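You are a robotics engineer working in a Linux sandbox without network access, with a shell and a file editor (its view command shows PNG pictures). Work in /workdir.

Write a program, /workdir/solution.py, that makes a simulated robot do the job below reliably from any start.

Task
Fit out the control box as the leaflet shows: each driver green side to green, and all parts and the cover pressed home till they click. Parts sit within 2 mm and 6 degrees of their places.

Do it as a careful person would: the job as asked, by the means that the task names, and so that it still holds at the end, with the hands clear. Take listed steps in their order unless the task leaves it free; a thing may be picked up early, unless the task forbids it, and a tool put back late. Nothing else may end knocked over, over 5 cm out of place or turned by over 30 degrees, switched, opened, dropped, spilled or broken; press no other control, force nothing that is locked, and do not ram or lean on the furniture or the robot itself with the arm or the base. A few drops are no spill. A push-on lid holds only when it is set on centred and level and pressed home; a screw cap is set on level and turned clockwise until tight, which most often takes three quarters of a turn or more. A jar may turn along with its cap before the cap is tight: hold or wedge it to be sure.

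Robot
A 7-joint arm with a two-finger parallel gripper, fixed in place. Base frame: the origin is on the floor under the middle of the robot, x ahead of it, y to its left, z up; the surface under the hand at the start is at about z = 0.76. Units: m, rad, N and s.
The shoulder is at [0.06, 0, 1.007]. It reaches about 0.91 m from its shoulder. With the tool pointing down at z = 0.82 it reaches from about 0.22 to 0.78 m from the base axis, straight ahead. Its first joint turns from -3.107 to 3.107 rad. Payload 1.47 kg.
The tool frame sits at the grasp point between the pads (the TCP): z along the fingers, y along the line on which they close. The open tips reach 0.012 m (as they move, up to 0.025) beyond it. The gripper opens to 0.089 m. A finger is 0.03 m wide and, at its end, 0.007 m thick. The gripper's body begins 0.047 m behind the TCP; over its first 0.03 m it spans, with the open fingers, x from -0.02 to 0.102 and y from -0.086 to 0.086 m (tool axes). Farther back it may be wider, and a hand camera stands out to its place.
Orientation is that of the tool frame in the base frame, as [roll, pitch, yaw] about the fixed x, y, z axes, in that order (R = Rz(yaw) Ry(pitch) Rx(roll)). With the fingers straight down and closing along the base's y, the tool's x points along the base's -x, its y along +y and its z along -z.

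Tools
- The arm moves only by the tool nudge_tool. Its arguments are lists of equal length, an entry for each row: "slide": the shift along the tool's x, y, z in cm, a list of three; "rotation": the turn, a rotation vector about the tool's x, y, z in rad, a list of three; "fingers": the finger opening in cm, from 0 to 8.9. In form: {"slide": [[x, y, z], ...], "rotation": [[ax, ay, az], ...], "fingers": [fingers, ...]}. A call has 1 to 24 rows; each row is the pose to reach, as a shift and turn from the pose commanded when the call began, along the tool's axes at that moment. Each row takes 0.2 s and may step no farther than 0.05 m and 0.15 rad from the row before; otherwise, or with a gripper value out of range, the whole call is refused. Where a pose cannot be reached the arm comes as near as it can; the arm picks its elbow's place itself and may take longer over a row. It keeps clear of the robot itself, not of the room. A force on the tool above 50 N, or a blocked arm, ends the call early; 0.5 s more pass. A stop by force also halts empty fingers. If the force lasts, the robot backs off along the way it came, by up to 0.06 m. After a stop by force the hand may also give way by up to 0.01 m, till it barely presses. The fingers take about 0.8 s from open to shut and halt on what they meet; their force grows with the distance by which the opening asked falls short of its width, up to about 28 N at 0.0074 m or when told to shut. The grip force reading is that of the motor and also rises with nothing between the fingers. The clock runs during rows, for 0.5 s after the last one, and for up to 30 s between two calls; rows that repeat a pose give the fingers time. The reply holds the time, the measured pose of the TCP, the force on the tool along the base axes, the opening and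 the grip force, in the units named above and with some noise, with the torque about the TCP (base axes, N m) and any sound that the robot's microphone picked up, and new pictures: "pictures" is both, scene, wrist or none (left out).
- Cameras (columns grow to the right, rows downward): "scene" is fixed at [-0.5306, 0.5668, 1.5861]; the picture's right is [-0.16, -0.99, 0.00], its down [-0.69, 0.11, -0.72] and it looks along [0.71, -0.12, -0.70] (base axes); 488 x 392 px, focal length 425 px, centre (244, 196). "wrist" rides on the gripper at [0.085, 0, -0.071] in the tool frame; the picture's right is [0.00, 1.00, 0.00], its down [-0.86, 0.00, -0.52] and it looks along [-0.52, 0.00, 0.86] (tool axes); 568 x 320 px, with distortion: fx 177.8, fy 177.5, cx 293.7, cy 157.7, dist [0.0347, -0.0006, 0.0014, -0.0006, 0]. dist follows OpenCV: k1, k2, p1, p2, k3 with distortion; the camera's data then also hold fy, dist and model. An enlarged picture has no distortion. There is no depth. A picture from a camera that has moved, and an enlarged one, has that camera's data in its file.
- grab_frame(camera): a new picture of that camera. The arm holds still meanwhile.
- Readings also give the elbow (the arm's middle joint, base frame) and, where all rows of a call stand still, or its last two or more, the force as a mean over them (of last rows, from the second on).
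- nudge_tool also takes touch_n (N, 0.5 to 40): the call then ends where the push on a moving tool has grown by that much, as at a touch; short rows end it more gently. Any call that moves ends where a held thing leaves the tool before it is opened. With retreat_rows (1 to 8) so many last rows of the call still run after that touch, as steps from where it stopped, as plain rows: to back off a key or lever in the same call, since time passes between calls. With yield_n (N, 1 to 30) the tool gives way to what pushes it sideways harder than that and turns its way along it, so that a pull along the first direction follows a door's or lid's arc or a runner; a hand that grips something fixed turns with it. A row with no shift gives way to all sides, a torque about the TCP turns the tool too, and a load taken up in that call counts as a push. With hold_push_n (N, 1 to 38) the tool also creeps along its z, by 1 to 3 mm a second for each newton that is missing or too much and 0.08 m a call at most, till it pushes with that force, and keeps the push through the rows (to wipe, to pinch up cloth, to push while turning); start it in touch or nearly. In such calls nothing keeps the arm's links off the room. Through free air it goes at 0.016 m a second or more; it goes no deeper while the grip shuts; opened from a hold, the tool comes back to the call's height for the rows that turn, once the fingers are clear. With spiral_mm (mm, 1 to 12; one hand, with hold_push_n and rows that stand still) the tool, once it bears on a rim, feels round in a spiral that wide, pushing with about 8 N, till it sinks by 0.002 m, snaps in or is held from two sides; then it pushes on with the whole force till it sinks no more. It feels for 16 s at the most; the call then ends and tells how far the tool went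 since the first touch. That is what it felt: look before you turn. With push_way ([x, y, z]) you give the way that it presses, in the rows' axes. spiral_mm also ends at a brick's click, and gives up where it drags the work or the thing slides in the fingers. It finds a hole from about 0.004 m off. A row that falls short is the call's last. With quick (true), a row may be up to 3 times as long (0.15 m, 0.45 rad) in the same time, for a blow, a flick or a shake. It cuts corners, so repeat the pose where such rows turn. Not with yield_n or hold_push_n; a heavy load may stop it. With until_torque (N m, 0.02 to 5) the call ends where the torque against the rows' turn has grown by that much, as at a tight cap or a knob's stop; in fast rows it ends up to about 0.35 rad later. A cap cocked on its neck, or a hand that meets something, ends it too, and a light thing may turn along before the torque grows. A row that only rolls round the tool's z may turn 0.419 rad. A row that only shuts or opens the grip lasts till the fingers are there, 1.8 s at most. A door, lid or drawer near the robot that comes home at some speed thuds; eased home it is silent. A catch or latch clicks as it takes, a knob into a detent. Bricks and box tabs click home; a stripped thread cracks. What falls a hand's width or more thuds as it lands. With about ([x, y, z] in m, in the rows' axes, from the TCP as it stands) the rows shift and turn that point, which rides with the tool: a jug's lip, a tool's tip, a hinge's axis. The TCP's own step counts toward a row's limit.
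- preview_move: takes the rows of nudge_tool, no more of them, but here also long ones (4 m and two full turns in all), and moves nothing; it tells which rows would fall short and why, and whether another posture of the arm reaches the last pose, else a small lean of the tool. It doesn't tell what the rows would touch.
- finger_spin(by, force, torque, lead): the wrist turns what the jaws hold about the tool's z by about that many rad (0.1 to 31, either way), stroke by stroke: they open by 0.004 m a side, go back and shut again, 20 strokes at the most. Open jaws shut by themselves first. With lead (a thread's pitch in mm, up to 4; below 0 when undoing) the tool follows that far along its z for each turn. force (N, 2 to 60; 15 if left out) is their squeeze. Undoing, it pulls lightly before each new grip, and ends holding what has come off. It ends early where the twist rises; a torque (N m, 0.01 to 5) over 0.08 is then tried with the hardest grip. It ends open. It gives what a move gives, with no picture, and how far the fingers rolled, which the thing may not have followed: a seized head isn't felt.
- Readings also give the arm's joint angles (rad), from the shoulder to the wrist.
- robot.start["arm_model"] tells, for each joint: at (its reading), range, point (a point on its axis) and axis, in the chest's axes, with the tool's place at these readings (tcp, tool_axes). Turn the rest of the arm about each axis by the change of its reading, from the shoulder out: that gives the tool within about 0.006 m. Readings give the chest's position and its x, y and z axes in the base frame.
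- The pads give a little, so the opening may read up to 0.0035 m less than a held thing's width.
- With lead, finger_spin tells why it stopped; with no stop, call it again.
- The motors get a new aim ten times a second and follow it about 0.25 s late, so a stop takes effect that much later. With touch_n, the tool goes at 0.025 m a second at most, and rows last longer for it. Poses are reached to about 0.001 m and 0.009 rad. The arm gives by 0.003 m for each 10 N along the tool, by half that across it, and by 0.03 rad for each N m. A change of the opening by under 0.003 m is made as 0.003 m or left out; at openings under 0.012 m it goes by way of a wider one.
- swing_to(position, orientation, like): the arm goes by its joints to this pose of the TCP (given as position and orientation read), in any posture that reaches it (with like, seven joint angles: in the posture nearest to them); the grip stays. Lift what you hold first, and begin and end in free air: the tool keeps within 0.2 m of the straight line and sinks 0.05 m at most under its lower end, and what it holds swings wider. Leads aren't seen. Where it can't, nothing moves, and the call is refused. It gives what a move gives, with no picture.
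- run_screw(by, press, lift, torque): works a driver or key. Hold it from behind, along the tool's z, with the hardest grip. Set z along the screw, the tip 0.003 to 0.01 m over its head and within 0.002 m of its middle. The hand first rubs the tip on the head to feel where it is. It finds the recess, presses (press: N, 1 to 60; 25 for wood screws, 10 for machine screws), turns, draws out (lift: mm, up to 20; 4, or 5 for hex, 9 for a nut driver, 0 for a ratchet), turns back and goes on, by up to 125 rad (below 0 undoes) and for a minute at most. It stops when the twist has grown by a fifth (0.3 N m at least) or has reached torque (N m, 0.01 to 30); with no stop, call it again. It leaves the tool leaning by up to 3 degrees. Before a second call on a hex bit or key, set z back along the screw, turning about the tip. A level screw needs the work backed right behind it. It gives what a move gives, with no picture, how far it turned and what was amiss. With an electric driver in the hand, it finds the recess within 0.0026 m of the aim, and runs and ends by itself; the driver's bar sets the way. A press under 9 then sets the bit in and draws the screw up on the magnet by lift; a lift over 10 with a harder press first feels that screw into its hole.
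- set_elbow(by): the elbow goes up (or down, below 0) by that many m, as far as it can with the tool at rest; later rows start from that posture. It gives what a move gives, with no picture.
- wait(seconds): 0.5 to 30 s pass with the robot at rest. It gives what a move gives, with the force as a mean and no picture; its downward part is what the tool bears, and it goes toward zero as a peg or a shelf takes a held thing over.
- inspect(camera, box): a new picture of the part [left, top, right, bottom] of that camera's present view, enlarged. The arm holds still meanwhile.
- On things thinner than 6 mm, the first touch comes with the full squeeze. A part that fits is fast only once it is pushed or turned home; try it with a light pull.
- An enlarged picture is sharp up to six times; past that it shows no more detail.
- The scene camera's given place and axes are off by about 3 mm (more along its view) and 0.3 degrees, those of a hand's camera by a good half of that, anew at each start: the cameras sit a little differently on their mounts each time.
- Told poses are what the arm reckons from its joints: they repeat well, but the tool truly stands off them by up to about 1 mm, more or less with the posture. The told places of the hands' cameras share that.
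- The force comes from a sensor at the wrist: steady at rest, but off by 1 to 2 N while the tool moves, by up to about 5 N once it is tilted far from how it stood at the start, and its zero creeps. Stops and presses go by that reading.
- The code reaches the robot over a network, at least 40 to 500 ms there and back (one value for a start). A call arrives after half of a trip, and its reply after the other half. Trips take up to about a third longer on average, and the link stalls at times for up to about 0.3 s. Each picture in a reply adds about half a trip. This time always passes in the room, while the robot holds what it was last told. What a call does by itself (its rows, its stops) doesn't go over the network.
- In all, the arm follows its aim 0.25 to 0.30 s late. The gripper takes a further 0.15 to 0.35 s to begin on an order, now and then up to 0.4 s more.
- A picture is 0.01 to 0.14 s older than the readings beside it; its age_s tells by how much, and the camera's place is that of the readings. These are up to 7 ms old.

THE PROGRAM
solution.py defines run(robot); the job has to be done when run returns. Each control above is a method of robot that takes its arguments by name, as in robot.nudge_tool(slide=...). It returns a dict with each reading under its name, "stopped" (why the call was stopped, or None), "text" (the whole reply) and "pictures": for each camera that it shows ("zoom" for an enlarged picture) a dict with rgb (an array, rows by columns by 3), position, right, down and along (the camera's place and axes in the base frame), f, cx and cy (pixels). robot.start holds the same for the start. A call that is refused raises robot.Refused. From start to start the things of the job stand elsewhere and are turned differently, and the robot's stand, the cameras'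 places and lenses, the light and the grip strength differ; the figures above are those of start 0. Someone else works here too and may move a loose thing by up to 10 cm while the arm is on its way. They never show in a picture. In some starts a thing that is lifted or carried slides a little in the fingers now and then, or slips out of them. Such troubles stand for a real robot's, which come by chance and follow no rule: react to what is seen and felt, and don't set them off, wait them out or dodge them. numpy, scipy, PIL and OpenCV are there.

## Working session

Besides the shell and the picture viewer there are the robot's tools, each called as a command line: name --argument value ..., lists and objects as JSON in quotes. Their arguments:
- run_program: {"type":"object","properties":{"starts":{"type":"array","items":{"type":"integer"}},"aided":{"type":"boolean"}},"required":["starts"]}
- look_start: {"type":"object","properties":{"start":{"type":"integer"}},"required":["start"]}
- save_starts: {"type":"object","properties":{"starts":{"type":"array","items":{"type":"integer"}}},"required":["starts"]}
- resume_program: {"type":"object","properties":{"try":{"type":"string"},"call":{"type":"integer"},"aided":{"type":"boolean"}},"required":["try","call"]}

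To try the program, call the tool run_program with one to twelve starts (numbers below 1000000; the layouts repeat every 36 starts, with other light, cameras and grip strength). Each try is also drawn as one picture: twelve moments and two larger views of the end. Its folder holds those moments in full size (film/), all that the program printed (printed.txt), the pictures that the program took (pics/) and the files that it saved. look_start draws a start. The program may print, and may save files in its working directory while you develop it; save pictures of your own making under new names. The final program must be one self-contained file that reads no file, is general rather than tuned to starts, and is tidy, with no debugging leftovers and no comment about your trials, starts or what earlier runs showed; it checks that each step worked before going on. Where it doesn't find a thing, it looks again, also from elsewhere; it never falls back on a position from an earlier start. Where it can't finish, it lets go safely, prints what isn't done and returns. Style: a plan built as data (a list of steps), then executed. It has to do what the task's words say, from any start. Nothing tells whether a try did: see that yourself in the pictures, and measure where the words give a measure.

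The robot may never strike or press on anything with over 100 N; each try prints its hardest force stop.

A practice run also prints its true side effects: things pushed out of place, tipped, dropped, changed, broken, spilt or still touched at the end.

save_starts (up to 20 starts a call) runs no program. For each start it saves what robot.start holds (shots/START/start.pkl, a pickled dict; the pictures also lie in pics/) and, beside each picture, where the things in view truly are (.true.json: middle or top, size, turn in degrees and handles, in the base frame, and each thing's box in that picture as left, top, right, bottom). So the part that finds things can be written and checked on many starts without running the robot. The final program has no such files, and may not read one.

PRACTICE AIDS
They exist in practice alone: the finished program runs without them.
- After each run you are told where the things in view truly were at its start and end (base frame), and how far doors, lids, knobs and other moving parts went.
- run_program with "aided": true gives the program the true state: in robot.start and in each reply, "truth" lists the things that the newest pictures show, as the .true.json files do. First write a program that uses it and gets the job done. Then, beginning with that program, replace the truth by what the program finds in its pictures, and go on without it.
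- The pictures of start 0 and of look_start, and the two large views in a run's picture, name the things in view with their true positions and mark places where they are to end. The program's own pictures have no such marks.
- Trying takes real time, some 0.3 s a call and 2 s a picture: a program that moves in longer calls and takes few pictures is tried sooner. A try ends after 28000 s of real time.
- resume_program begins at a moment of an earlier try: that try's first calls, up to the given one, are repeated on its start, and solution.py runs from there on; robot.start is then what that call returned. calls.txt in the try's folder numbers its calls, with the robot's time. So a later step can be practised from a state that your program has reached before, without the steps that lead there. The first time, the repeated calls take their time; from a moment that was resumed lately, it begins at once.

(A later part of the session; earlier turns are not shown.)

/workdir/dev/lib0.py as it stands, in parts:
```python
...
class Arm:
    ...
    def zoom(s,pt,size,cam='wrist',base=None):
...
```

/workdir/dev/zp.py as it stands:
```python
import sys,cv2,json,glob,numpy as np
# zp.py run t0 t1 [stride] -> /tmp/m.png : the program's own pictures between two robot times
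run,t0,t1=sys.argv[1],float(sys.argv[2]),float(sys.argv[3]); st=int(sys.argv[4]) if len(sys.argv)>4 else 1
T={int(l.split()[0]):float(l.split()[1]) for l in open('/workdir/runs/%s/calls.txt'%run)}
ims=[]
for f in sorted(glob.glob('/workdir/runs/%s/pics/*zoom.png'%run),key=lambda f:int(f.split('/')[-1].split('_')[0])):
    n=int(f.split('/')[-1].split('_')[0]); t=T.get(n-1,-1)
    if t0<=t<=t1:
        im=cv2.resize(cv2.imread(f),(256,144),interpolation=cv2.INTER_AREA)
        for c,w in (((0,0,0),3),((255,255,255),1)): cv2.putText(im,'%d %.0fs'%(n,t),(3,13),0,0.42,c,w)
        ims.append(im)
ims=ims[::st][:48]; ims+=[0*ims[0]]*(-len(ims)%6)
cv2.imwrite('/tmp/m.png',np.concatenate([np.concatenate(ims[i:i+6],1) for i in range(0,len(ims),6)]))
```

```bash
cd /workdir && head -120 runs/061_start236/log.txt | cut -c1-200
```

```text
>> look the bench over [t=0 call 0]
  overhang [663. 659. 891.] None
  overhang [905.  68. 859.] None
   survey
stage [ 630. -400.  760.] head 0.45 edge [544.   0. 760.] cover [ 671. -147.  760.] box [704.  78. 760.] mount [-0.5  0.9  1.6]
>> bring the box within reach [t=51 call 30]
>> fit the X driver [t=51 call 30]
== ck 82514_30
  examine [696. 198. 768.] 0.43 [688. 198. 771.] tilt 96 head 22 err 0.7,-0 pic 0
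   grasp 3.1 tip [690. 199. 769.] z [-0.12  0.33 -0.94] cam 0.3 open 30/20 cov 0.50 strain 0.0 risk 0.0 0.0 0.0
   gripped w 20.4 held [-2.   0.  23.6]
   weight -0.11
     STOP stopped in row 5: the held thing left the tool; the commanded pose is  [] tip [690. 179. 818.] F [ 0.1 -0.1  0. ] w 0.0
>>   stopped in row 5: the held thing left the tool [t=89 call 44]
== ck 82514_48
  examine [693. 180. 767.] 0.43 [672. 198. 771.] tilt 103 head -23 err 0.9,-0 pic 1
   grasp 2.4 tip [675. 198. 768.] z [ 0.13  0.27 -0.95] cam -0.5 open 30/20 cov 0.61 strain 0.0 risk 0.0 0.0 0.0
   gripped w 20.4 held [-2.5  0.  21.5]
   weight 0.29
  examine [ 625. -403.  767.] 0.60 [ 631. -400.  768.] tilt 102 head -156 err 1.0,0 pic 2
   gripped w 20.4 held [-6.6  0.  26.2]
     STOP stopped in row 9: the held thing left the tool; the commanded pose is  [] tip [ 637. -396.  788.] F [ 0.  -0.4 -0.3] w 0.0
>>   stopped in row 9: the held thing left the tool [t=192 call 84]
== ck 82514_88
  examine [ 631. -402.  771.] 0.37 [ 573. -398.  770.] tilt 95 head -14 err 0.5,0 pic 3
   grasp 1.7 tip [ 575. -399.  762.] z [ 0.  0. -1.] cam -0.3 open 25/15 cov 0.88 strain 0.0 risk 0.0 0.0 0.0
   gripped w 15.1 held [-2.2 -0.  16.2]
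   weight 0.32
     STOP stopped in row 9: the held thing left the tool; the commanded pose is  ['heard: thud'] tip [ 592. -399.  780.] F [ 0.3  0.2 -0.4] w 0.0
>>   stopped in row 9: the held thing left the tool [t=237 call 103]
== ck 82514_107
  examine [ 594. -402.  770.] 0.00   pic 3
   survey
  examine [770. -22. 768.] 0.53 [776. -23. 768.] tilt 102 head 173 err 0.3,0 pic 4
   grasp 3.3 tip [773. -23. 766.] z [ 0.29 -0.04 -0.96] cam -0.1 open 30/20 cov 0.61 strain 0.0 risk 0.0 0.0 0.0
   gripped w 20.4 held [ 2.5  0.  23. ]
   weight 0.42
     STOP stopped in row 18: the held thing left the tool; the commanded pose is [] tip [ 672. -386.  793.] F [-0.1  0.   0.1] w 0.0
>>   stopped in row 18: the held thing left the tool [t=305 call 136]
     MOVED control box [704.  78. 774.] -> [659.  21. 774.] call 145
  overhang [662. 657. 891.] None
  overhang [903.  68. 859.] None
   survey
stage [ 630. -400.  760.] head 0.45 edge [544.   0. 760.] cover [ 670. -146.  760.] box [659.  21. 760.] mount [-0.6  1.   1.6]
== ck 82514_165
  examine [ 668. -388.  767.] 0.49 [ 674. -347.  768.] tilt 102 head 148 err 1.0,0 pic 5
   grasp 0.9 tip [ 672. -346.  761.] z [ 0.  0. -1.] cam -0.6 open 30/20 cov 0.86 strain 1.2 risk 0.0 0.0 0.0
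   gripped w 20.4 held [ 1.2 -0.  17.7]
   weight 0.14
  examine [ 625. -402.  767.] 0.66 [ 630. -400.  768.] tilt 102 head -155 err 0.9,0 pic 6
   gripped w 20.4 held [-6.5 -0.  26. ]
  examine [ 640. -400.  771.] 0.45 [ 640. -399.  766.] tilt 0 head -109 err 0.5,0 pic 7
   grasp -2.8 tip [ 640. -399.  766.] z [-0.  0. -1.] cam -1.9 open 30/20 cov 0.90 strain 1.4 risk 0.0 0.0 0.0
   gripped w 20.4 held [-0.1 -0.  25.3]
   weight 0.40
   held 0.44 d [-0.1 -0.  -0. ] [ 0.2 -0.2  0.1] tilt 0.4/0 err [ 0.  0. -0.] pic 8
   box True 0.52 d [0.3 0.2 0.1] [-0.  0.  0.]
   box True 0.47 d [-0.1  0.   0.4] [ 0.  -0.   0.1]
   held 0.36 d [-0.1 -0.  -0.1] [-0.  -0.1  0.2] tilt 0.3/0 err [0. 1. 0.] pic 9
   held 0.30 d [ 0. -0.  0.] [ 0.1 -0.1  0. ] tilt 0.2/0 err [0. 0. 0.] pic 10
   rim d [ 0.7 -0.1  0.8]
   press (True, np.float64(4.5)) z0 792.4 0.2@4 0.5@6 0.7@9 0.7@12 1.9@14 4.7@12 side 1
   press (False, np.float64(1.1)) z0 804.1 -0.0@3 0.1@6 0.7@8 0.9@11 1.0@15 1.1@18 1.1@21 1.1@23 1.1@25 1.1@29 1.1@31 1.1@34 side 3
   sits True share 0.89 sup 0.34 [-0. -0. -1.] pic 11
>> fit the Y driver [t=569 call 258]
== ck 82514_258
  examine [684. 258. 773.] 0.42 [687. 262. 773.] tilt 102 head -116 err 0.4,0 pic 12
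   grasp 3.1 tip [686. 260. 771.] z [ 0.13  0.27 -0.96] cam 1.1 open 30/20 cov 0.64 strain 0.1 risk 0.0 0.0 0.0
   gripped w 20.4 held [ 2.6 -0.  23.1]
   weight -0.11
  examine [ 625. -403.  767.] 0.62 [ 630. -400.  768.] tilt 102 head -154 err 0.6,0 pic 13
   gripped w 20.4 held [-6.  -0.  26.6]
  examine [ 641. -400.  771.] 0.55 [ 641. -399.  766.] tilt 0 head 72 err 0.9,0 pic 14
   grasp -0.2 tip [ 641. -399.  766.] z [-0.  0. -1.] cam 1.2 open 30/20 cov 0.90 strain 1.6 risk 0.6 0.0 0.0
   gripped w 20.4 held [ 0.1  0.  24.4]
   weight -0.17
     STOP stopped in row 11: the held thing left the tool; the commanded pose is [] tip [ 673. -242.  826.] F [0.3 0.1 0.2] w 0.0
>>   stopped in row 11: the held thing left the tool [t=721 call 312]
== ck 82514_316
  examine [ 672. -242.  771.] 0.38 [ 721. -239.  765.] tilt 0 head 57 err 0.7,0 pic 15
   grasp 21.1 tip [ 721. -239.  766.] z [-0.  0. -1.] cam 1.0 open 30/20 cov 0.90 strain 1.3 risk 21.9 0.0 0.0
   grasp 1.8 tip [ 724. -242.  764.] z [ 0.12 -0.08 -0.99] cam -0.6 open 25/15 cov 1.00 strain 0.0 risk 0.0 0.0 0.0
   gripped w 15.1 held [-3.5  0.  22.6]
   weight 0.33
  examine [ 631. -400.  771.] 0.53 [ 630. -399.  765.] tilt 0 head 26 err 0.9,0 pic 16
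   grasp -0.8 tip [ 630. -399.  766.] z [ 0. -0. -1.] cam 0.4 open 30/20 cov 0.90 strain 0.7 risk 0.0 0.0 0.0
   gripped w 20.4 held [ 0.3 -0.  24.8]
   weight 0.40
   held 0.44 d [-0.3 -0.1 -0. ] [ 0.1 -0.1  0.2] tilt 0.2/0 err [-0.  0.  0.] pic 17
   box True 0.44 d [-0.3 -0.  -0.5] [-0.  0.  0.]
   box True 0.41 d [-0.1  0.  -0.3] [-0.  0. -0.]
   held 0.30 d [-0.1 -0.  -0.2] [-0.2 -0.   0.1] tilt 0.3/0 err [ 0.  0. -0.] pic 18
   held 0.30 d [-0.   0.  -0.1] [-0.1  0.  -0. ] tilt 0.2/0 err [0. 1. 0.] pic 19
   rim d [ 0.1 -0.   0. ]
   press (False, np.float64(5.4)) z0 793.4 0.5@4 1.1@7 1.4@9 1.5@12 1.6@15 1.7@18 2.0@20 3.8@22 3.9@25 4.5@26 5.9@27 5.9@31 5.9@34 5.9@35 5.9@40 side 2
   press (True, np.float64(2.6)) z0 805.8 0.2@3 0.5@6 0.5@9 0.6@11 2.6@12 2.6@15 2.7@19 2.7@21 2.7@25 2.8@27 2.8@29 2.8@33 2.8@36 side 2
   sits True share 0.88 sup 0.36 [-0. -1. -0.] pic 20
>> fit the Z driver [t=900 call 399]
== ck 82514_399
  examine [580. 326. 768.] 0.00 [581. 325. 768.] tilt 102 head 135 err 282.8,102 pic 21
  examine [581. 325. 768.] 0.00 [581. 325. 768.] tilt 102 head 135 err 282.8,102 pic 22
   survey
  examine [ 878. -192.  768.] 0.14 [ 891. -203.  770.] tilt 98 head 169 err 314.0,98 pic 23
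  examine [794. 212. 768.] 0.00   pic 23
   survey
  examine [796. 210. 768.] 0.00   pic 23
  examine [ 836. -176.  768.] 0.00 [ 830. -153.  771.] tilt 95 head -91 err 246.3,95 pic 24
  examine [ 890. -160.  768.] 0.06 [ 889. -170.  766.] tilt 8 head -9 err 292.2,8 pic 25
  examine [582. 326. 768.] 0.00 [582. 325. 768.] tilt 102 head 135 err 282.9,102 pic 26
  examine [ 830. -152.  768.] 0.07 [ 891. -191.  771.] tilt 120 head -164 err 307.3,120 pic 27
  examine [810. 132. 768.] 0.00   pic 27
>>   the Z driver is nowhere to be seen [t=1128 call 497]
== ck 82514_499
  examine [726. 204. 768.] 0.00   pic 27
  examine [795. 211. 768.] 0.00 [791. 222. 771.] tilt 95 head -34 err 191.8,95 pic 28
  examine [583. 325. 768.] 0.00 [582. 325. 768.] tilt 102 head 135 err 282.9,102 pic 29
   survey
  examine [ 878. -192.  768.] 0.08 [ 894. -195.  771.] tilt 95 head -165 err 311.8,95 pic 30
  examine [580. 326. 768.] 0.00 [582. 325. 768.] tilt 102 head 135 err 282.5,102 pic 31
   survey
```

```bash
cd /workdir && grep -n "stage\|MOVED\|located\|>> " runs/061_start219/log.txt | cut -c1-200 | head -80; echo; grep -n "stage\|MOVED\|located\|>> " runs/061_start240/log.txt | cut -c1-200 | head -40; cat dev/dbg.py dev/full.py
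```

```text
1:>> look the bench over [t=0 call 0]
5:stage [ 578. -440.  760.] head 0.30 edge [492.   0. 760.] cover [ 614. -122.  760.] box [671.  50. 760.] mount [-1.8 -0.  -0.6]
6:>> bring the box within reach [t=47 call 29]
7:>> fit the X driver [t=47 call 29]
11:>>   the fingers don't hold it as they should [t=79 call 40]
27:>>   the fingers don't hold it as they should [t=243 call 108]
44:>> fit the Y driver [t=398 call 179]
56:>>   the fingers don't hold it as they should [t=549 call 234]
75:>> fit the Z driver [t=692 call 307]
81:>>   out of reach [t=735 call 322]
104:>> fit the extruder driver [t=964 call 422]
125:>> fit the 10 A fuse [t=1181 call 516]
138:>>   stopped in row 11: the held thing left the tool [t=1309 call 567]
155:>> fit the 20 A fuse [t=1492 call 651]
172:>> fit the bed relay [t=1666 call 730]
189:>> put on the cover [t=1834 call 812]
191:  located [ 613. -121.  760.] tilt 0 head 17 ([0.613, -0.121, 0.789], -163.0) sup 0.47 pic 55
196:>>   stopped in row 10: the held thing left the tool [t=1864 call 824]
198:>>   the box or its cover is not where it was seen [t=1883 call 834]
202:stage [ 578. -440.  760.] head 0.30 edge [492.   0. 760.] cover [ 676. -123.  760.] box [672.  50. 760.] mount [-1.5 -0.1 -0.8]
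204:  located [ 678. -128.  760.] tilt 0 head 8 None sup 0.17 pic 56
205:>>   the fingers don't hold it as they should [t=1952 call 871]
207:  located [ 678. -128.  760.] tilt 0 head 7 None sup 0.18 pic 57
208:>>   the fingers don't hold it as they should [t=1982 call 883]
210:>>   the box or its cover is not where it was seen [t=1998 call 891]
214:stage [ 578. -440.  760.] head 0.30 edge [492.   0. 760.] cover [ 680. -125.  760.] box [672.  50. 760.] mount [-1.5 -0.1 -0.8]
216:>>   the box or its cover is not where it was seen [t=2053 call 924]
220:stage [ 578. -440.  760.] head 0.30 edge [492.   0. 760.] cover [ 678. -124.  760.] box [672.  51. 760.] mount [-1.6  0.1 -0.7]
222:  located [ 678. -128.  760.] tilt 0 head 8 None sup 0.18 pic 58
223:>>   the fingers don't hold it as they should [t=2123 call 961]
225:>>   the box or its cover is not where it was seen [t=2140 call 969]
229:stage [ 578. -440.  760.] head 0.30 edge [492.   0. 760.] cover [ 676. -124.  760.] box [672.  51. 760.] mount [-1.7 -0.1 -0.8]
230:>> GAVE UP [t=2182 call 996]
231:>> END cpu 165 rss 351 [(-1, -1), (-1, -1), (-1, -1)] [t=2182 call 996]

1:>> look the bench over [t=0 call 0]
5:stage [ 570. -450.  760.] head 0.28 edge [492.  -9. 760.] cover [ 521. -712.  760.] box [623.  71. 760.] mount [ 2.   1.8 -3.9]
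6:>> bring the box within reach [t=36 call 29]
7:>> fit the X driver [t=36 call 29]
30:>> fit the Y driver [t=230 call 125]
51:>> fit the Z driver [t=417 call 221]
64:>>   stopped in row 7: the held thing left the tool [t=550 call 276]
79:>> fit the extruder driver [t=647 call 335]
83:>>   the fingers don't hold it as they should [t=672 call 346]
105:>> fit the 10 A fuse [t=877 call 453]
117:>>   stopped in row 10: the held thing left the tool [t=947 call 483]
136:>> fit the 20 A fuse [t=1097 call 566]
146:>>   stopped in row 9: the held thing left the tool [t=1181 call 603]
169:>> fit the bed relay [t=1347 call 700]
189:>> put on the cover [t=1492 call 781]
191:>>   the box or its cover is not where it was seen [t=1511 call 789]
195:stage [ 566. -450.  760.] head 0.28 edge [488.  -9. 760.] cover [ 524. -720.  760.] box [622.  71. 760.] mount [ 1.8  1.7 -3.9]
197:>>   the box or its cover is not where it was seen [t=1565 call 823]
201:stage [ 578. -440.  760.] head 0.30 edge [492.   0. 760.] cover [ 574. -775.  760.] box [623.  72. 760.] mount [ 1.7  1.6 -3.6]
203:>>   the box or its cover is not where it was seen [t=1630 call 859]
207:stage [ 566. -450.  760.] head 0.28 edge [488.  -9. 760.] cover [ 520. -718.  760.] box [622.  72. 760.] mount [ 1.5  1.8 -3.6]
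209:>>   the box or its cover is not where it was seen [t=1687 call 894]
213:stage [ 566. -450.  760.] head 0.28 edge [488.  -9. 760.] cover [ 563. -741.  760.] box [622.  72. 760.] mount [ 1.6  1.9 -3.9]
215:>>   the box or its cover is not where it was seen [t=1748 call 929]
219:stage [ 566. -450.  760.] head 0.28 edge [488.  -9. 760.] cover [ 517. -724.  760.] box [622.  72. 760.] mount [ 1.8  1.9 -3.8]
221:>>   the box or its cover is not where it was seen [t=1802 call 963]
225:stage [ 566. -450.  760.] head 0.28 edge [488.  -9. 760.] cover [ 562. -743.  760.] box [623.  72. 760.] mount [ 1.7  1.8 -3.8]
227:>>   out of reach [t=1859 call 996]
229:>>   the hand has no room to look [t=1865 call 1000]
230:>> GAVE UP [t=1868 call 1002]
231:>> END cpu 171 rss 357 [(-1, -1), (-1, -1), (-1, -1)] [t=1868 call 1002]


import pickle,time,functools,os,glob as _glob
np.set_printoptions(precision=2,suppress=True,linewidth=200)
GAIN=[1.]; LOG=open('log.txt','w'); PICS=[]; T0=time.time(); TRUTH={}; DATA=[]; CLOCK=[0]; COUNT=[None]; CUR=[None]
def log(*a): __builtins__['print'](*a,file=LOG) if isinstance(__builtins__,dict) else __builtins__.print(*a,file=LOG); LOG.flush()
def print(*a): log('>>',*a,'[t=%.0f call %s]'%(CLOCK[0],COUNT[0] and COUNT[0].n))
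_vi=View.__init__
def _init(self,picture,*k): _vi(self,picture,*k); self.pic={**picture,'gain':k[2]}
View.__init__=_init
def _overlay(v,things,around,size,out=200,label=''):
    im=(v.rgb[...,::-1]*255).clip(0,255).astype(np.uint8)
    c=v.project(around); h=size/2*v.focal/np.linalg.norm(around-v.eye); sc=out/2/h
    M=np.array([[sc,0,out/2-sc*c[0]],[0,sc,out/2-sc*c[1]]]); im=cv2.warpAffine(im,M,(out,out),flags=cv2.INTER_CUBIC)
    for sh,p in things:
        for q in v.project(visible_edges(v,sh,p)[0]): cv2.circle(im,tuple(int(x) for x in np.round((M@[*q,1])*4)),2,(255,255,0),-1,cv2.LINE_AA,2)
    cv2.putText(im,'%d %s'%(len(PICS),label),(3,14),0,0.45,(0,0,0),3); cv2.putText(im,'%d %s'%(len(PICS),label),(3,14),0,0.45,(255,255,255),1)
    PICS.append(im)
def _save():
    for k in range(0,len(PICS),40):
        P=PICS[k:k+40]; P=P+[np.zeros_like(P[0])]*(-len(P)%8)
        cv2.imwrite('ov%d.png'%(k//40),np.concatenate([np.concatenate(P[i:i+8],1) for i in range(0,len(P),8)]))
    np.save('ov.npy',np.array(PICS))
def _desc(p): return '%s tilt %.0f head %.0f'%(p[:3,3].round(0),np.degrees(np.arccos(np.clip(p[2,2],-1,1))),np.degrees(heading(p[:3,0] if abs(p[2,2])>.7 else p[:3,2])))
def _wrap(cls,name,after=None):
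    f=getattr(cls,name)
    @functools.wraps(f)
    def g(self,*a,**k):
        r=f(self,*a,**k)
        if after: after(self,r,*a,**k)
        else: log('  ',name)
        return r
    setattr(cls,name,g)
_read=Arm.read
def _rd(self,r):
    s=_read(self,r); tx=r.get('text',''); CLOCK[0]=r['clock']
    snd=[l for l in tx.split('\n') if 'heard' in l]
    if (s and 'as much as was asked' not in s) or (snd and 'snap' not in snd[0]): log('     STOP',s and s[:70],snd,'tip',self.tip.round(0),'F',self.force,'w',self.width)
    return s
Arm.read=_rd
NM={'purple':'motor driver','orange':'extruder driver','red':'ten-amp fuse','yellow':'twenty-amp fuse','blue':'bed relay'}
def _true(name,point):
    C=[t for t in TRUTH.get('t',[]) if t['name']==name]
    return min(C,key=lambda t:np.linalg.norm(np.array(t['centre'])*1000-point)) if C else None
_fp=find_pose
def find_pose(shape,views,near,things,expected,guesses):
    r=_fp(shape,views,near,things,expected,guesses); _keep(dict(kind='pose',shape=shape,views=views,near=near,things=things,expected=expected,truth=TRUTH.get('t',[]),result=r)); return r
def _keep(d):
    with open('data.pkl','ab') as f: _P(f).dump(d)
def _ex(self,r,part,near):
    e=''
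    if r[1] is not None:
        mid=carry(r[1],part.shape.middle); t=_true(NM[part.colour],mid)
        if t:
            d=mid-np.array(t['centre'])*1000; dt=np.degrees(np.arccos(np.clip(r[1][2,2],-1,1)))-t['tilt']
            e='err %.1f,%.0f'%(np.linalg.norm(d),dt)+(' WRONG' if (np.linalg.norm(d)>4 or abs(dt)>7) and r[0]>.28 else '')
        _overlay(self.fresh[1],[(part.shape,r[1])],mid,56,label='%.2f'%r[0])
    log('  examine',near.round(0),'%.2f'%r[0],_desc(r[1]) if r[1] is not None else '',e,'pic',len(PICS)-1)
_wrap(Hand,'examine',_ex)
def _ch(s,r,o):
    g,c=r
    if isinstance(g,Shove): log('   shove %.1f tip'%c,carry(g.tool,TIP).round(0),'z',g.tool[:3,2].round(2),'cam %.1f open %d'%(heading(g.tool[:3,0]),g.opening),g.push.round(0),'risk %.1f %.1f %.1f'%(s.finger_risk(g.tool[None],[g.opening])[0],s.room.body_risk([g.tool])[0],s.room.overhang_risk([g.tool])[0]))
    elif g: log('   grasp %.1f tip'%c,carry(g.tool,TIP).round(0),'z',g.tool[:3,2].round(2),'cam %.1f open %.0f/%.0f cov %.2f strain %.1f'%(heading(g.tool[:3,0]),g.opening,g.width,coverage(g.tool,g.cheeks),s.arm.strain(g.tool)),'risk %.1f %.1f'%(s.finger_risk(g.tool[None],[g.opening])[0],s.room.body_risk([g.tool])[0]),'%.1f'%s.room.overhang_risk([g.tool])[0])
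_wrap(Hand,'choose',_ch)
_wrap(Hand,'lift_alone',lambda s,r:log('   weight %.2f'%(s.tare-s.arm.force[2])))
_wrap(Hand,'shove',lambda s,r,part,pose,*a:log('   SHOVE',pose[:3,3].round(0),'->',s.last_seen.round(0),'z',s.arm.pose[:3,2].round(2)))
_fe=Arm.feel
def _feel(self,goal,*a,**k):
    r=_fe(self,goal,*a,**k); d=self.pose[2,3]-goal[2,3]
    if d>7: log('     early touch %.1f'%d,self.force)
    return r
Arm.feel=_feel
_wrap(Hand,'close_on',lambda s,r,*a,**k:log('   gripped w %.1f held'%s.arm.width,s.held[:3,3].round(1)))
_wrap(Hand,'choose_stage',lambda s,r:log('stage',s.stage[:3,3].round(0),'head %.2f'%heading(s.stage[:3,0]),'edge',s.room.edge[:3,3].round(0),'cover',s.room.poses[COVER][:3,3].round(0),'box',s.room.poses[BOX][:3,3].round(0),'mount',s.arm.mount[:3,3].round(1)))
_wrap(Room,'survey'); _wrap(Hand,'put_aside')
def _loc(s,r,shape):
    t=_true('control box' if shape is BOX else 'fan cover',r[:3,3]); v=LAST[-1]
    log('  located',_desc(r),t and (t['centre'],t['yaw']),'sup %.2f'%support(shape,r,LAST[-2:],1.5),'pic',len(PICS)); _overlay(v,[(shape,r)],carry(r,shape.middle),200)
    _keep(dict(kind='locate',shape=shape,views=LAST[-3:],result=r,truth=t))
_wrap(Room,'locate',_loc)
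_look=Arm.look; LAST=[]
def _lk(self,*a,**k):
    v=_look(self,*a,**k); LAST.append(v); del LAST[:-4]; return v
Arm.look=_lk
_sh=Hand.see_held
def _see(self):
    h0=self.held.copy(); shape=self.room.carried; r=_sh(self)
    pose=self.arm.pose@self.held; d=inverse(h0)@self.held
    t=CUR[0] and _true(NM[CUR[0]],pose[:3,3]); e=''
    if t: e='tilt %.1f/%.0f err %s'%(np.degrees(np.arccos(pose[2,2])),t['tilt'],(carry(pose,shape.middle)-np.array(t['centre'])*1000).round(0))
    log('   held %.2f d'%support(shape,pose,LAST[-1:]),d[:3,3].round(1),np.degrees(turn_vector(d)).round(1),e,'pic',len(PICS))
    _keep(dict(kind='held',shape=shape,view=LAST[-1],tool=self.arm.pose,before=h0,after=self.held,width=self.grasp.width,truth=t))
    _overlay(LAST[-1],[(shape,pose)],carry(pose,shape.middle),48 if shape is not COVER else 200)
    return r
Hand.see_held=_see
_sb=Job.see_box
def _seeb(self,views,*a,**k):
    b0=self.room.poses[BOX].copy(); r=_sb(self,views,*a,**k)
    d=inverse(b0)@self.room.poses[BOX]; log('   box',r,'%.2f'%support(BOX,self.room.poses[BOX],views,1),'d',d[:3,3].round(1),np.degrees(turn_vector(d)).round(1))
    if not r: v=views[-1]; _overlay(v,[(BOX,self.room.poses[BOX])],v.eye+v.pose[:3,2]*(785-v.eye[2])/v.pose[2,2],125)
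    return r
Job.see_box=_seeb
_bd=Arm.bear_down; TR=[]
def _b(self,*a):
    r=_bd(self,*a); TR.append((self.tip[2],self.force[2],np.hypot(*self.force[:2]))); return r
Arm.bear_down=_b
_pr=Arm.press
def _p(self,*a,**k):
    TR.clear(); z=self.tip[2]; r=None
    try: r=_pr(self,*a,**k); return r
    finally: log('   press',r and (r[0],round(r[1],1)),'z0 %.1f'%z,' '.join('%.1f@%.0f'%(z-t[0],t[1]) for t in TR),'side %.0f'%max([t[2] for t in TR]+[0]))
Arm.press=_p
_to=Job.touch_off
def _t(self,part,seat):
    h=self.hand.held.copy(); _to(self,part,seat); log('   rim d',(inverse(h)@self.hand.held)[:3,3].round(1))
Job.touch_off=_t
def _si(s,r,part):
    seat=s.room.poses[BOX]@part.seat; t=_true(NM[part.colour],seat[:3,3])
    log('   sits',r,'share %.2f sup %.2f'%(colour_shares(part.shape,seat,LAST[-1],part.colour)[0],support(part.shape,seat,LAST[-1:],1)),t and (np.array(t['centre'])*1000-carry(seat,part.shape.middle)).round(0),'pic',len(PICS)); _overlay(LAST[-1],[(part.shape,seat)],carry(seat,part.shape.middle),50)
_wrap(Job,'sits',_si)
# ---- checkpoints
_SH={'LEAFLET':LEAFLET,'CRADLE':CRADLE,'BOX':BOX,'TRAY':TRAY,'COVER':COVER,**{'P%d'%k:p.shape for k,p in enumerate(PARTS)}}
class Counter:
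    def __init__(s,robot,n=0): s._r=robot; s.n=n; s.start=robot.start; s.Refused=robot.Refused; COUNT[0]=s
    def __getattr__(s,name):
        f=getattr(s._r,name)
        def g(**k):
            s.n+=1; r=f(**k)
            if name=='inspect':
                TRUTH['t']=r.get('truth',[])
                for t in TRUTH['t']:
                    if t['name'] not in ('extruder driver','ten-amp fuse','twenty-amp fuse','bed relay','control box','antistatic holder','test cradle clamp','control box leaflet','solder reel','test cradle')+('fan cover',)*bool(CUR[0]): continue
                    c=np.array(t['centre'])*1000; o=TRUTH.get(t['name']); TRUTH[t['name']]=c
                    if o is not None and np.linalg.norm(c-o)>2.5 and t['name']!=NM.get(CUR[0]): log('     MOVED',t['name'],o,'->',c,'call',s.n)
            return r
        return g
class _P(pickle.Pickler):
    def persistent_id(s,o):
        if isinstance(o,Counter): return 'robot'
        if isinstance(o,Shape): return next((k for k,v in _SH.items() if v is o),None) or ('shape',o.blocks)
        if isinstance(o,Part): return ('part',[p.name for p in PARTS].index(o.name))
        if isinstance(o,Shove): return None
        if isinstance(o,Grasp): return ('grasp',tuple(o))
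        if isinstance(o,View): return ('view',o.pic,(o.told,o.pose,o.others),getattr(o,'clear',np.zeros(0)).astype(np.float16))
class _U(pickle.Unpickler):
    def persistent_load(s,i):
        if i=='robot': return COUNT[0]
        if isinstance(i,str): return _SH[i]
        if i[0]=='shape': return Shape(i[1],50)
        if i[0]=='part': return PARTS[i[1]]
        if i[0]=='grasp': return Grasp(*i[1])
        v=View(i[1],i[2][0],np.eye(4),i[1].get('gain',GAIN[0]),i[2][2]); v.pose=i[2][1]; v.clear=i[3].astype(np.float32); return v
CKID='%05d'%(hash((time.time(),os.getpid()))%100000)
def checkpoint(job,tag):
    d={n:{k:v for k,v in vars(o).items() if k not in('arm','room','hand')} for n,o in dict(job=job,arm=job.arm,room=job.room,hand=job.hand).items()}
    os.makedirs('/workdir/ck',exist_ok=True)
    _P(open('/workdir/ck/%s_%d_%s.pkl'%(CKID,job.arm.robot.n,tag),'wb')).dump(d); log('== ck %s_%d'%(CKID,job.arm.robot.n))
def restore(robot,key):
    Counter(robot,int(key.split('_')[1])); d=_U(open(_glob.glob('/workdir/ck/%s_*'%key)[0],'rb')).load()
    job=Job.__new__(Job); job.arm=Arm.__new__(Arm); job.room=Room.__new__(Room); job.hand=Hand.__new__(Hand)
    for n,o in dict(job=job,arm=job.arm,room=job.room,hand=job.hand).items(): vars(o).update(d[n])
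    job.room.overhangs=getattr(job.room,'overhangs',{}); job.closed=getattr(job,'closed',False); job.hand.expected=getattr(job.hand,'expected',[]); job.hand.guesses=getattr(job.hand,'guesses',[]); job.room.arm=job.hand.arm=job.arm; job.hand.room=job.room
    return job
def run_steps(robot,steps,job=None):
    job=job or Job(Counter(robot))
    try:
        for k in steps:
            step=PLAN[k]; print(step.name); CUR[0]=step.arguments and step.arguments[0].colour
            for _ in range(step.tries):
                if k>1: checkpoint(job,str(k))
                if succeeds(lambda: step.action(job,*step.arguments),robot,1): break
                succeeds(job.recover,robot,4)
            else: print('GAVE UP'); break
        import resource; print('END cpu %.0f rss %d'%(time.process_time(),resource.getrusage(0).ru_maxrss/1000),[resource.getrlimit(k) for k in (resource.RLIMIT_AS,resource.RLIMIT_CPU,resource.RLIMIT_DATA)])
    finally: _save()
    return job
import traceback
def succeeds(action,robot,tries):
    for _ in range(tries):
        try: action(); return True
        except (Trouble,robot.Refused) as t: print(f"  {t}")
        except Exception as t: print('  BUG',traceback.format_exc()[-700:])
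    return False
_nu=Arm.nudge
def _nudge(self,poses,pressing=False,**o):
    r=None
    try: r=_nu(self,poses,pressing,**o); return r
    finally:
        m=inverse(poses[-1])@self.pose
        if r is not True and not pressing and self.width>0.5*(self.opening==0) and (np.linalg.norm(m[:3,3])>4 or np.linalg.norm(turn_vector(m))>.05): log('     SHORT %.0f %.2f'%(np.linalg.norm(m[:3,3]),np.linalg.norm(turn_vector(m))),'q',self.joints,'twist %.2f'%self.wrist(self.pose)[1],'tip',self.tip.round(0),'call',COUNT[0].n)
Arm.nudge=_nudge
_un=Arm.untangle
def _unt(self):
    q=self.joints.copy(); _un(self)
    if np.abs(q-self.joints).max()>.01: log('     UNTANGLE',q,'->',self.joints)
Arm.untangle=_unt
_tr=Room.travel; _fo=Arm.follow; HI=[0]
def _trav(self,goal):
    if not self.carried: return _tr(self,goal)
    HI[0]=0; t=time.process_time()
    try: _tr(self,goal)
    finally:
        if HI[0]>110: log('     carried up to %.0f cpu %.1f'%(HI[0],time.process_time()-t))
def _fol(self,poses,**k):
    HI[0]=max([HI[0]]+[carry(p,TIP)[2]-BENCH for p in poses]); return _fo(self,poses,**k)
Room.travel=_trav; Arm.follow=_fol
_tv=Room.travel
def _tv2(self,goal):
    try: _tv(self,goal)
    except Trouble as t:
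        if 'left the tool' not in str(t):
            log('     travel to',carry(goal,TIP).round(0),'z',goal[:3,2].round(2),'cam %.1f'%heading(goal[:3,0]),'risk %.1f'%self.body_risk([goal])[0],'stopped at',self.arm.tip.round(0),'z',self.arm.pose[:3,2].round(2),'cam %.1f'%heading(self.arm.pose[:3,0]),'risk %.1f'%self.body_risk([self.arm.pose])[0],'q',self.arm.joints,'call',COUNT[0].n,'over %.1f'%self.overhang_risk([self.arm.pose])[0])
        raise
Room.travel=_tv2

_no=Room.note_overhang
def _note(self,shape,corners):
    _no(self,shape,corners); t=_true('control box leaflet' if shape is LEAFLET else 'test cradle clamp',corners.mean(0))
    log('  overhang',corners.mean(0).round(0),t and (t['centre'],t.get('yaw')))
Room.note_overhang=_note
def _ss(s,r,pose):
    if r is not pose: log('     SIDESTEP',carry(pose,TIP).round(0),(r-pose)[:3,3].round(0))
_wrap(Room,'sidestep',_ss)
def run(robot): run_steps(robot,range(len(PLAN)))
```

```bash
cd /workdir && sed -n 189,205p runs/061_start219/log.txt | cut -c1-220; python dev/zp.py 061_start219 1830 1960 1; cp /tmp/m.png /tmp/m1.png; python dev/zp.py 061_start240 0 40 1; cp /tmp/m.png /tmp/m2.png; ls runs/061_start240/pics | head -12
```

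```text
>> put on the cover [t=1834 call 812]
== ck 36140_812
  located [ 613. -121.  760.] tilt 0 head 17 ([0.613, -0.121, 0.789], -163.0) sup 0.47 pic 55
   gripped w 39.9 held [-1.   0.1 68. ]
     STOP stopped in row 10: the held thing left the tool; the commanded pose is [] tip [671.  42. 877.] F [0.7 0.5 0.6] w 6.8
     SHORT 12 0.01 q [ 0.12  0.54 -0.06  1.5   0.04  1.1   0.07] twist -0.09 tip [671.  42. 877.] call 824
     carried up to 129 cpu 0.5
>>   stopped in row 10: the held thing left the tool [t=1864 call 824]
== ck 36140_828
>>   the box or its cover is not where it was seen [t=1883 call 834]
  overhang [624. 572. 891.] None
  overhang [852.  18. 859.] None
   survey
stage [ 578. -440.  760.] head 0.30 edge [492.   0. 760.] cover [ 676. -123.  760.] box [672.  50. 760.] mount [-1.5 -0.1 -0.8]
== ck 36140_861
  located [ 678. -128.  760.] tilt 0 head 8 None sup 0.17 pic 56
>>   the fingers don't hold it as they should [t=1952 call 871]
000_scene.json
000_scene.png
000_wrist.json
000_wrist.png
006_zoom.json
006_zoom.png
007_zoom.json
007_zoom.png
011_zoom.json
011_zoom.png
012_zoom.json
012_zoom.png
```

View /tmp/m1.png

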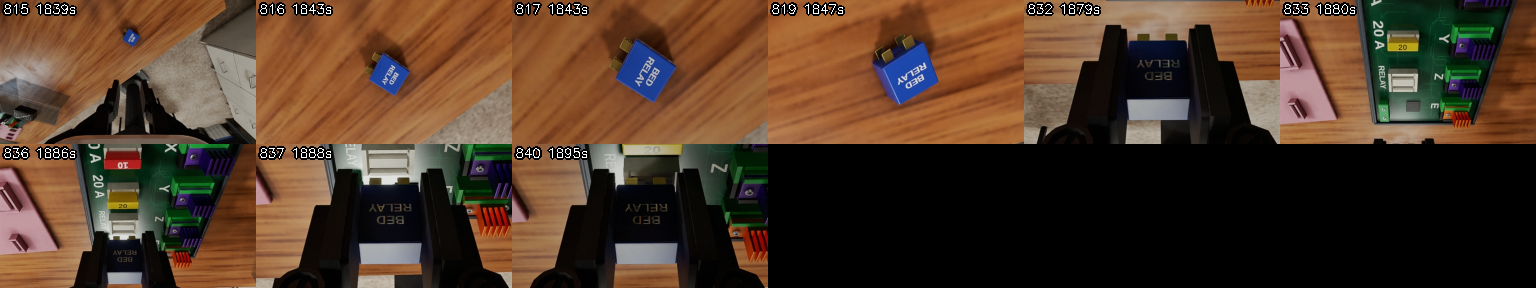

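View /tmp/m2.png

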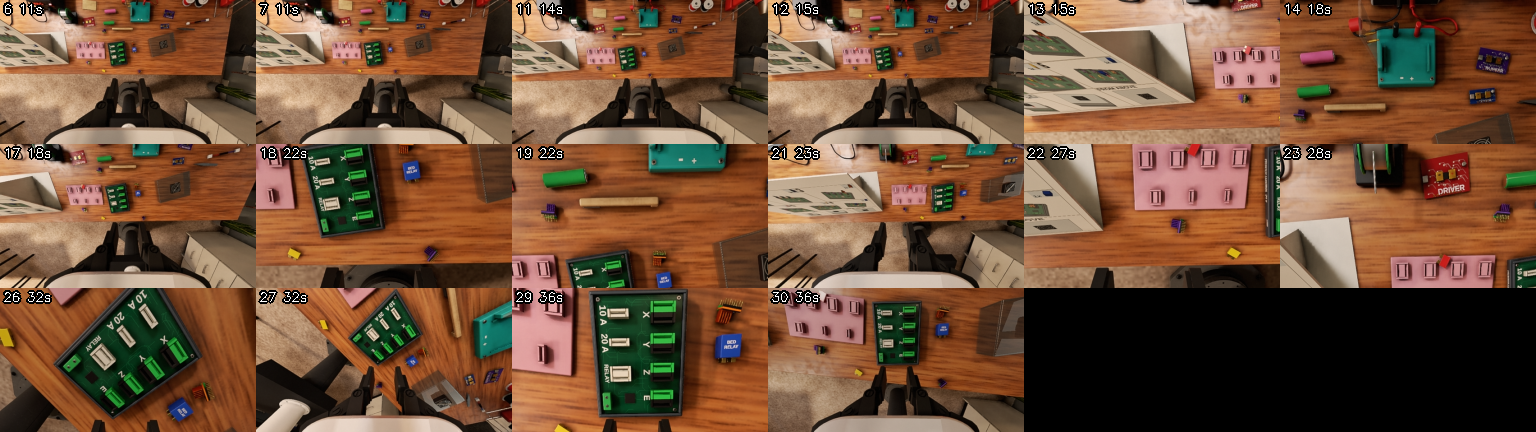

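```bash
cd /workdir && ls runs/061_start219/pics/*zoom.png | sed 's/.*\///' | sort -n | tail -75 | tr '\n' ' '; wc -l runs/061_start219/calls.txt; tail -3 runs/061_start219/calls.txt; cat dev/lib.py dev/wire.py dev/ov.py; python - <<'E'
import cv2,glob,numpy as np
fs=sorted(glob.glob('runs/061_start219/pics/*zoom.png'),key=lambda f:int(f.split('/')[-1].split('_')[0]))
fs=[f for f in fs if int(f.split('/')[-1].split('_')[0])>=895][:24]
ims=[]
for f in fs:
    im=cv2.resize(cv2.imread(f),(384,216),interpolation=cv2.INTER_AREA); cv2.putText(im,f.split('/')[-1][:4],(3,13),0,0.5,(255,255,255),1); ims.append(im)
ims+=[0*ims[0]]*(-len(ims)%4)
cv2.imwrite('/tmp/m.png',np.concatenate([np.concatenate(ims[i:i+4],1) for i in range(0,len(ims),4)]))
E
```

```text
916_zoom.png 917_zoom.png 918_zoom.png 920_zoom.png 921_zoom.png 923_zoom.png 924_zoom.png 926_zoom.png 927_zoom.png 929_zoom.png 931_zoom.png 933_zoom.png 941_zoom.png 943_zoom.png 945_zoom.png 954_zoom.png 956_zoom.png 958_zoom.png 965_zoom.png 966_zoom.png 967_zoom.png 968_zoom.png 970_zoom.png 971_zoom.png 972_zoom.png 974_zoom.png 975_zoom.png 976_zoom.png 978_zoom.png 979_zoom.png 981_zoom.png 982_zoom.png 984_zoom.png 985_zoom.png 987_zoom.png 989_zoom.png 991_zoom.png 998_zoom.png 999_zoom.png 1000_zoom.png 1001_zoom.png 1003_zoom.png 1004_zoom.png 1005_zoom.png 1007_zoom.png 1008_zoom.png 1009_zoom.png 1011_zoom.png 1012_zoom.png 1015_zoom.png 1016_zoom.png 1018_zoom.png 1019_zoom.png 1021_zoom.png 1023_zoom.png 1025_zoom.png 1033_zoom.png 1035_zoom.png 1037_zoom.png 1044_zoom.png 1045_zoom.png 1046_zoom.png 1047_zoom.png 1049_zoom.png 1050_zoom.png 1051_zoom.png 1053_zoom.png 1054_zoom.png 1055_zoom.png 1057_zoom.png 1058_zoom.png 1060_zoom.png 1061_zoom.png 1063_zoom.png 1064_zoom.png 996 runs/061_start219/calls.txt
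994 2182.1 s nudge_tool
995 2182.5 s inspect
996 2183.0 s inspect
import glob,os,sys
os.chdir('/tmp')
_src=''.join(open(f).read() for f in sorted(glob.glob('/workdir/src/*.py')))+open('/workdir/dev/dbg.py').read()
exec(compile(_src,'src','exec'),globals())
import builtins
print=builtins.print
def load(run):
    f=open('/workdir/runs/%s/data.pkl'%run,'rb')
    while f.peek(1):
        d=_U(f).load()
        yield from (d if isinstance(d,list) else [d])
class Stub:
    start=None; Refused=RuntimeError
def offline(key):
    job=restore(Stub(),key); job.arm.route=[]
    def follow(poses,**k):
        a=job.arm; a.route=list(poses); a.aim=a.pose=a.route[-1]; a.tip=carry(a.pose,TIP); a.joints=a.joints.copy(); a.joints[6]=-a.wrist(a.pose)[1]; return False
    job.arm.follow=follow
    return job
exec(open('/workdir/dev/lib.py').read())
def wire(v,things,scale=1.5,crop=None):
    im=cv2.resize((v.rgb[...,::-1]*255).clip(0,255).astype(np.uint8),None,fx=scale,fy=scale,interpolation=cv2.INTER_CUBIC)
    for sh,p in things:
        for lo,hi in zip(sh.lo,sh.hi):
            C=lattice(*zip(lo,hi)); W=carry(p,C)
            for i in range(8):
                for j in (1,2,4):
                    if i&j==0:
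                        L=np.linspace(W[i],W[i|j],30); L=L[((L-v.eye)@v.pose[:3,2])>20]
                        if len(L)>1: cv2.polylines(im,[np.int32((v.project(L)+.5)*scale*4)],False,(255,255,0),1,cv2.LINE_AA,2)
    return im
def mosaic(ims,n,size):
    ims=[cv2.resize(i,size,interpolation=cv2.INTER_AREA) for i in ims]; ims+=[0*ims[0]]*(-len(ims)%n)
    cv2.imwrite('/tmp/m.png',np.concatenate([np.concatenate(ims[i:i+n],1) for i in range(0,len(ims),n)]))
exec(open('/workdir/dev/wire.py').read())
import json
def pics(run,n=12):
    fs=sorted(glob.glob('/workdir/runs/%s/pics/*zoom.png'%run),key=lambda f:int(f.split('/')[-1].split('_')[0]))[:n]
    out=[]
    for f in fs:
        p=json.load(open(f[:-3]+'json')); p['rgb']=cv2.imread(f)[...,::-1].copy(); out.append(p)
    return out
def views_of(run,n=12):
    P=pics(run,n); v=View(P[0],camera_pose(P[0]),np.eye(4),1.); g=0.66/np.median(v.brightness[v.colour('tan')>.5])
    return [View(p,camera_pose(p),np.eye(4),g) for p in P[1:]]
RUNS=[r.split('/')[-1] for r in sorted(glob.glob('/workdir/runs/0[45]*')) if glob.glob(r+'/pics/00[5-9]_zoom.png') and len(glob.glob(r+'/pics/*zoom.png'))>12]
```

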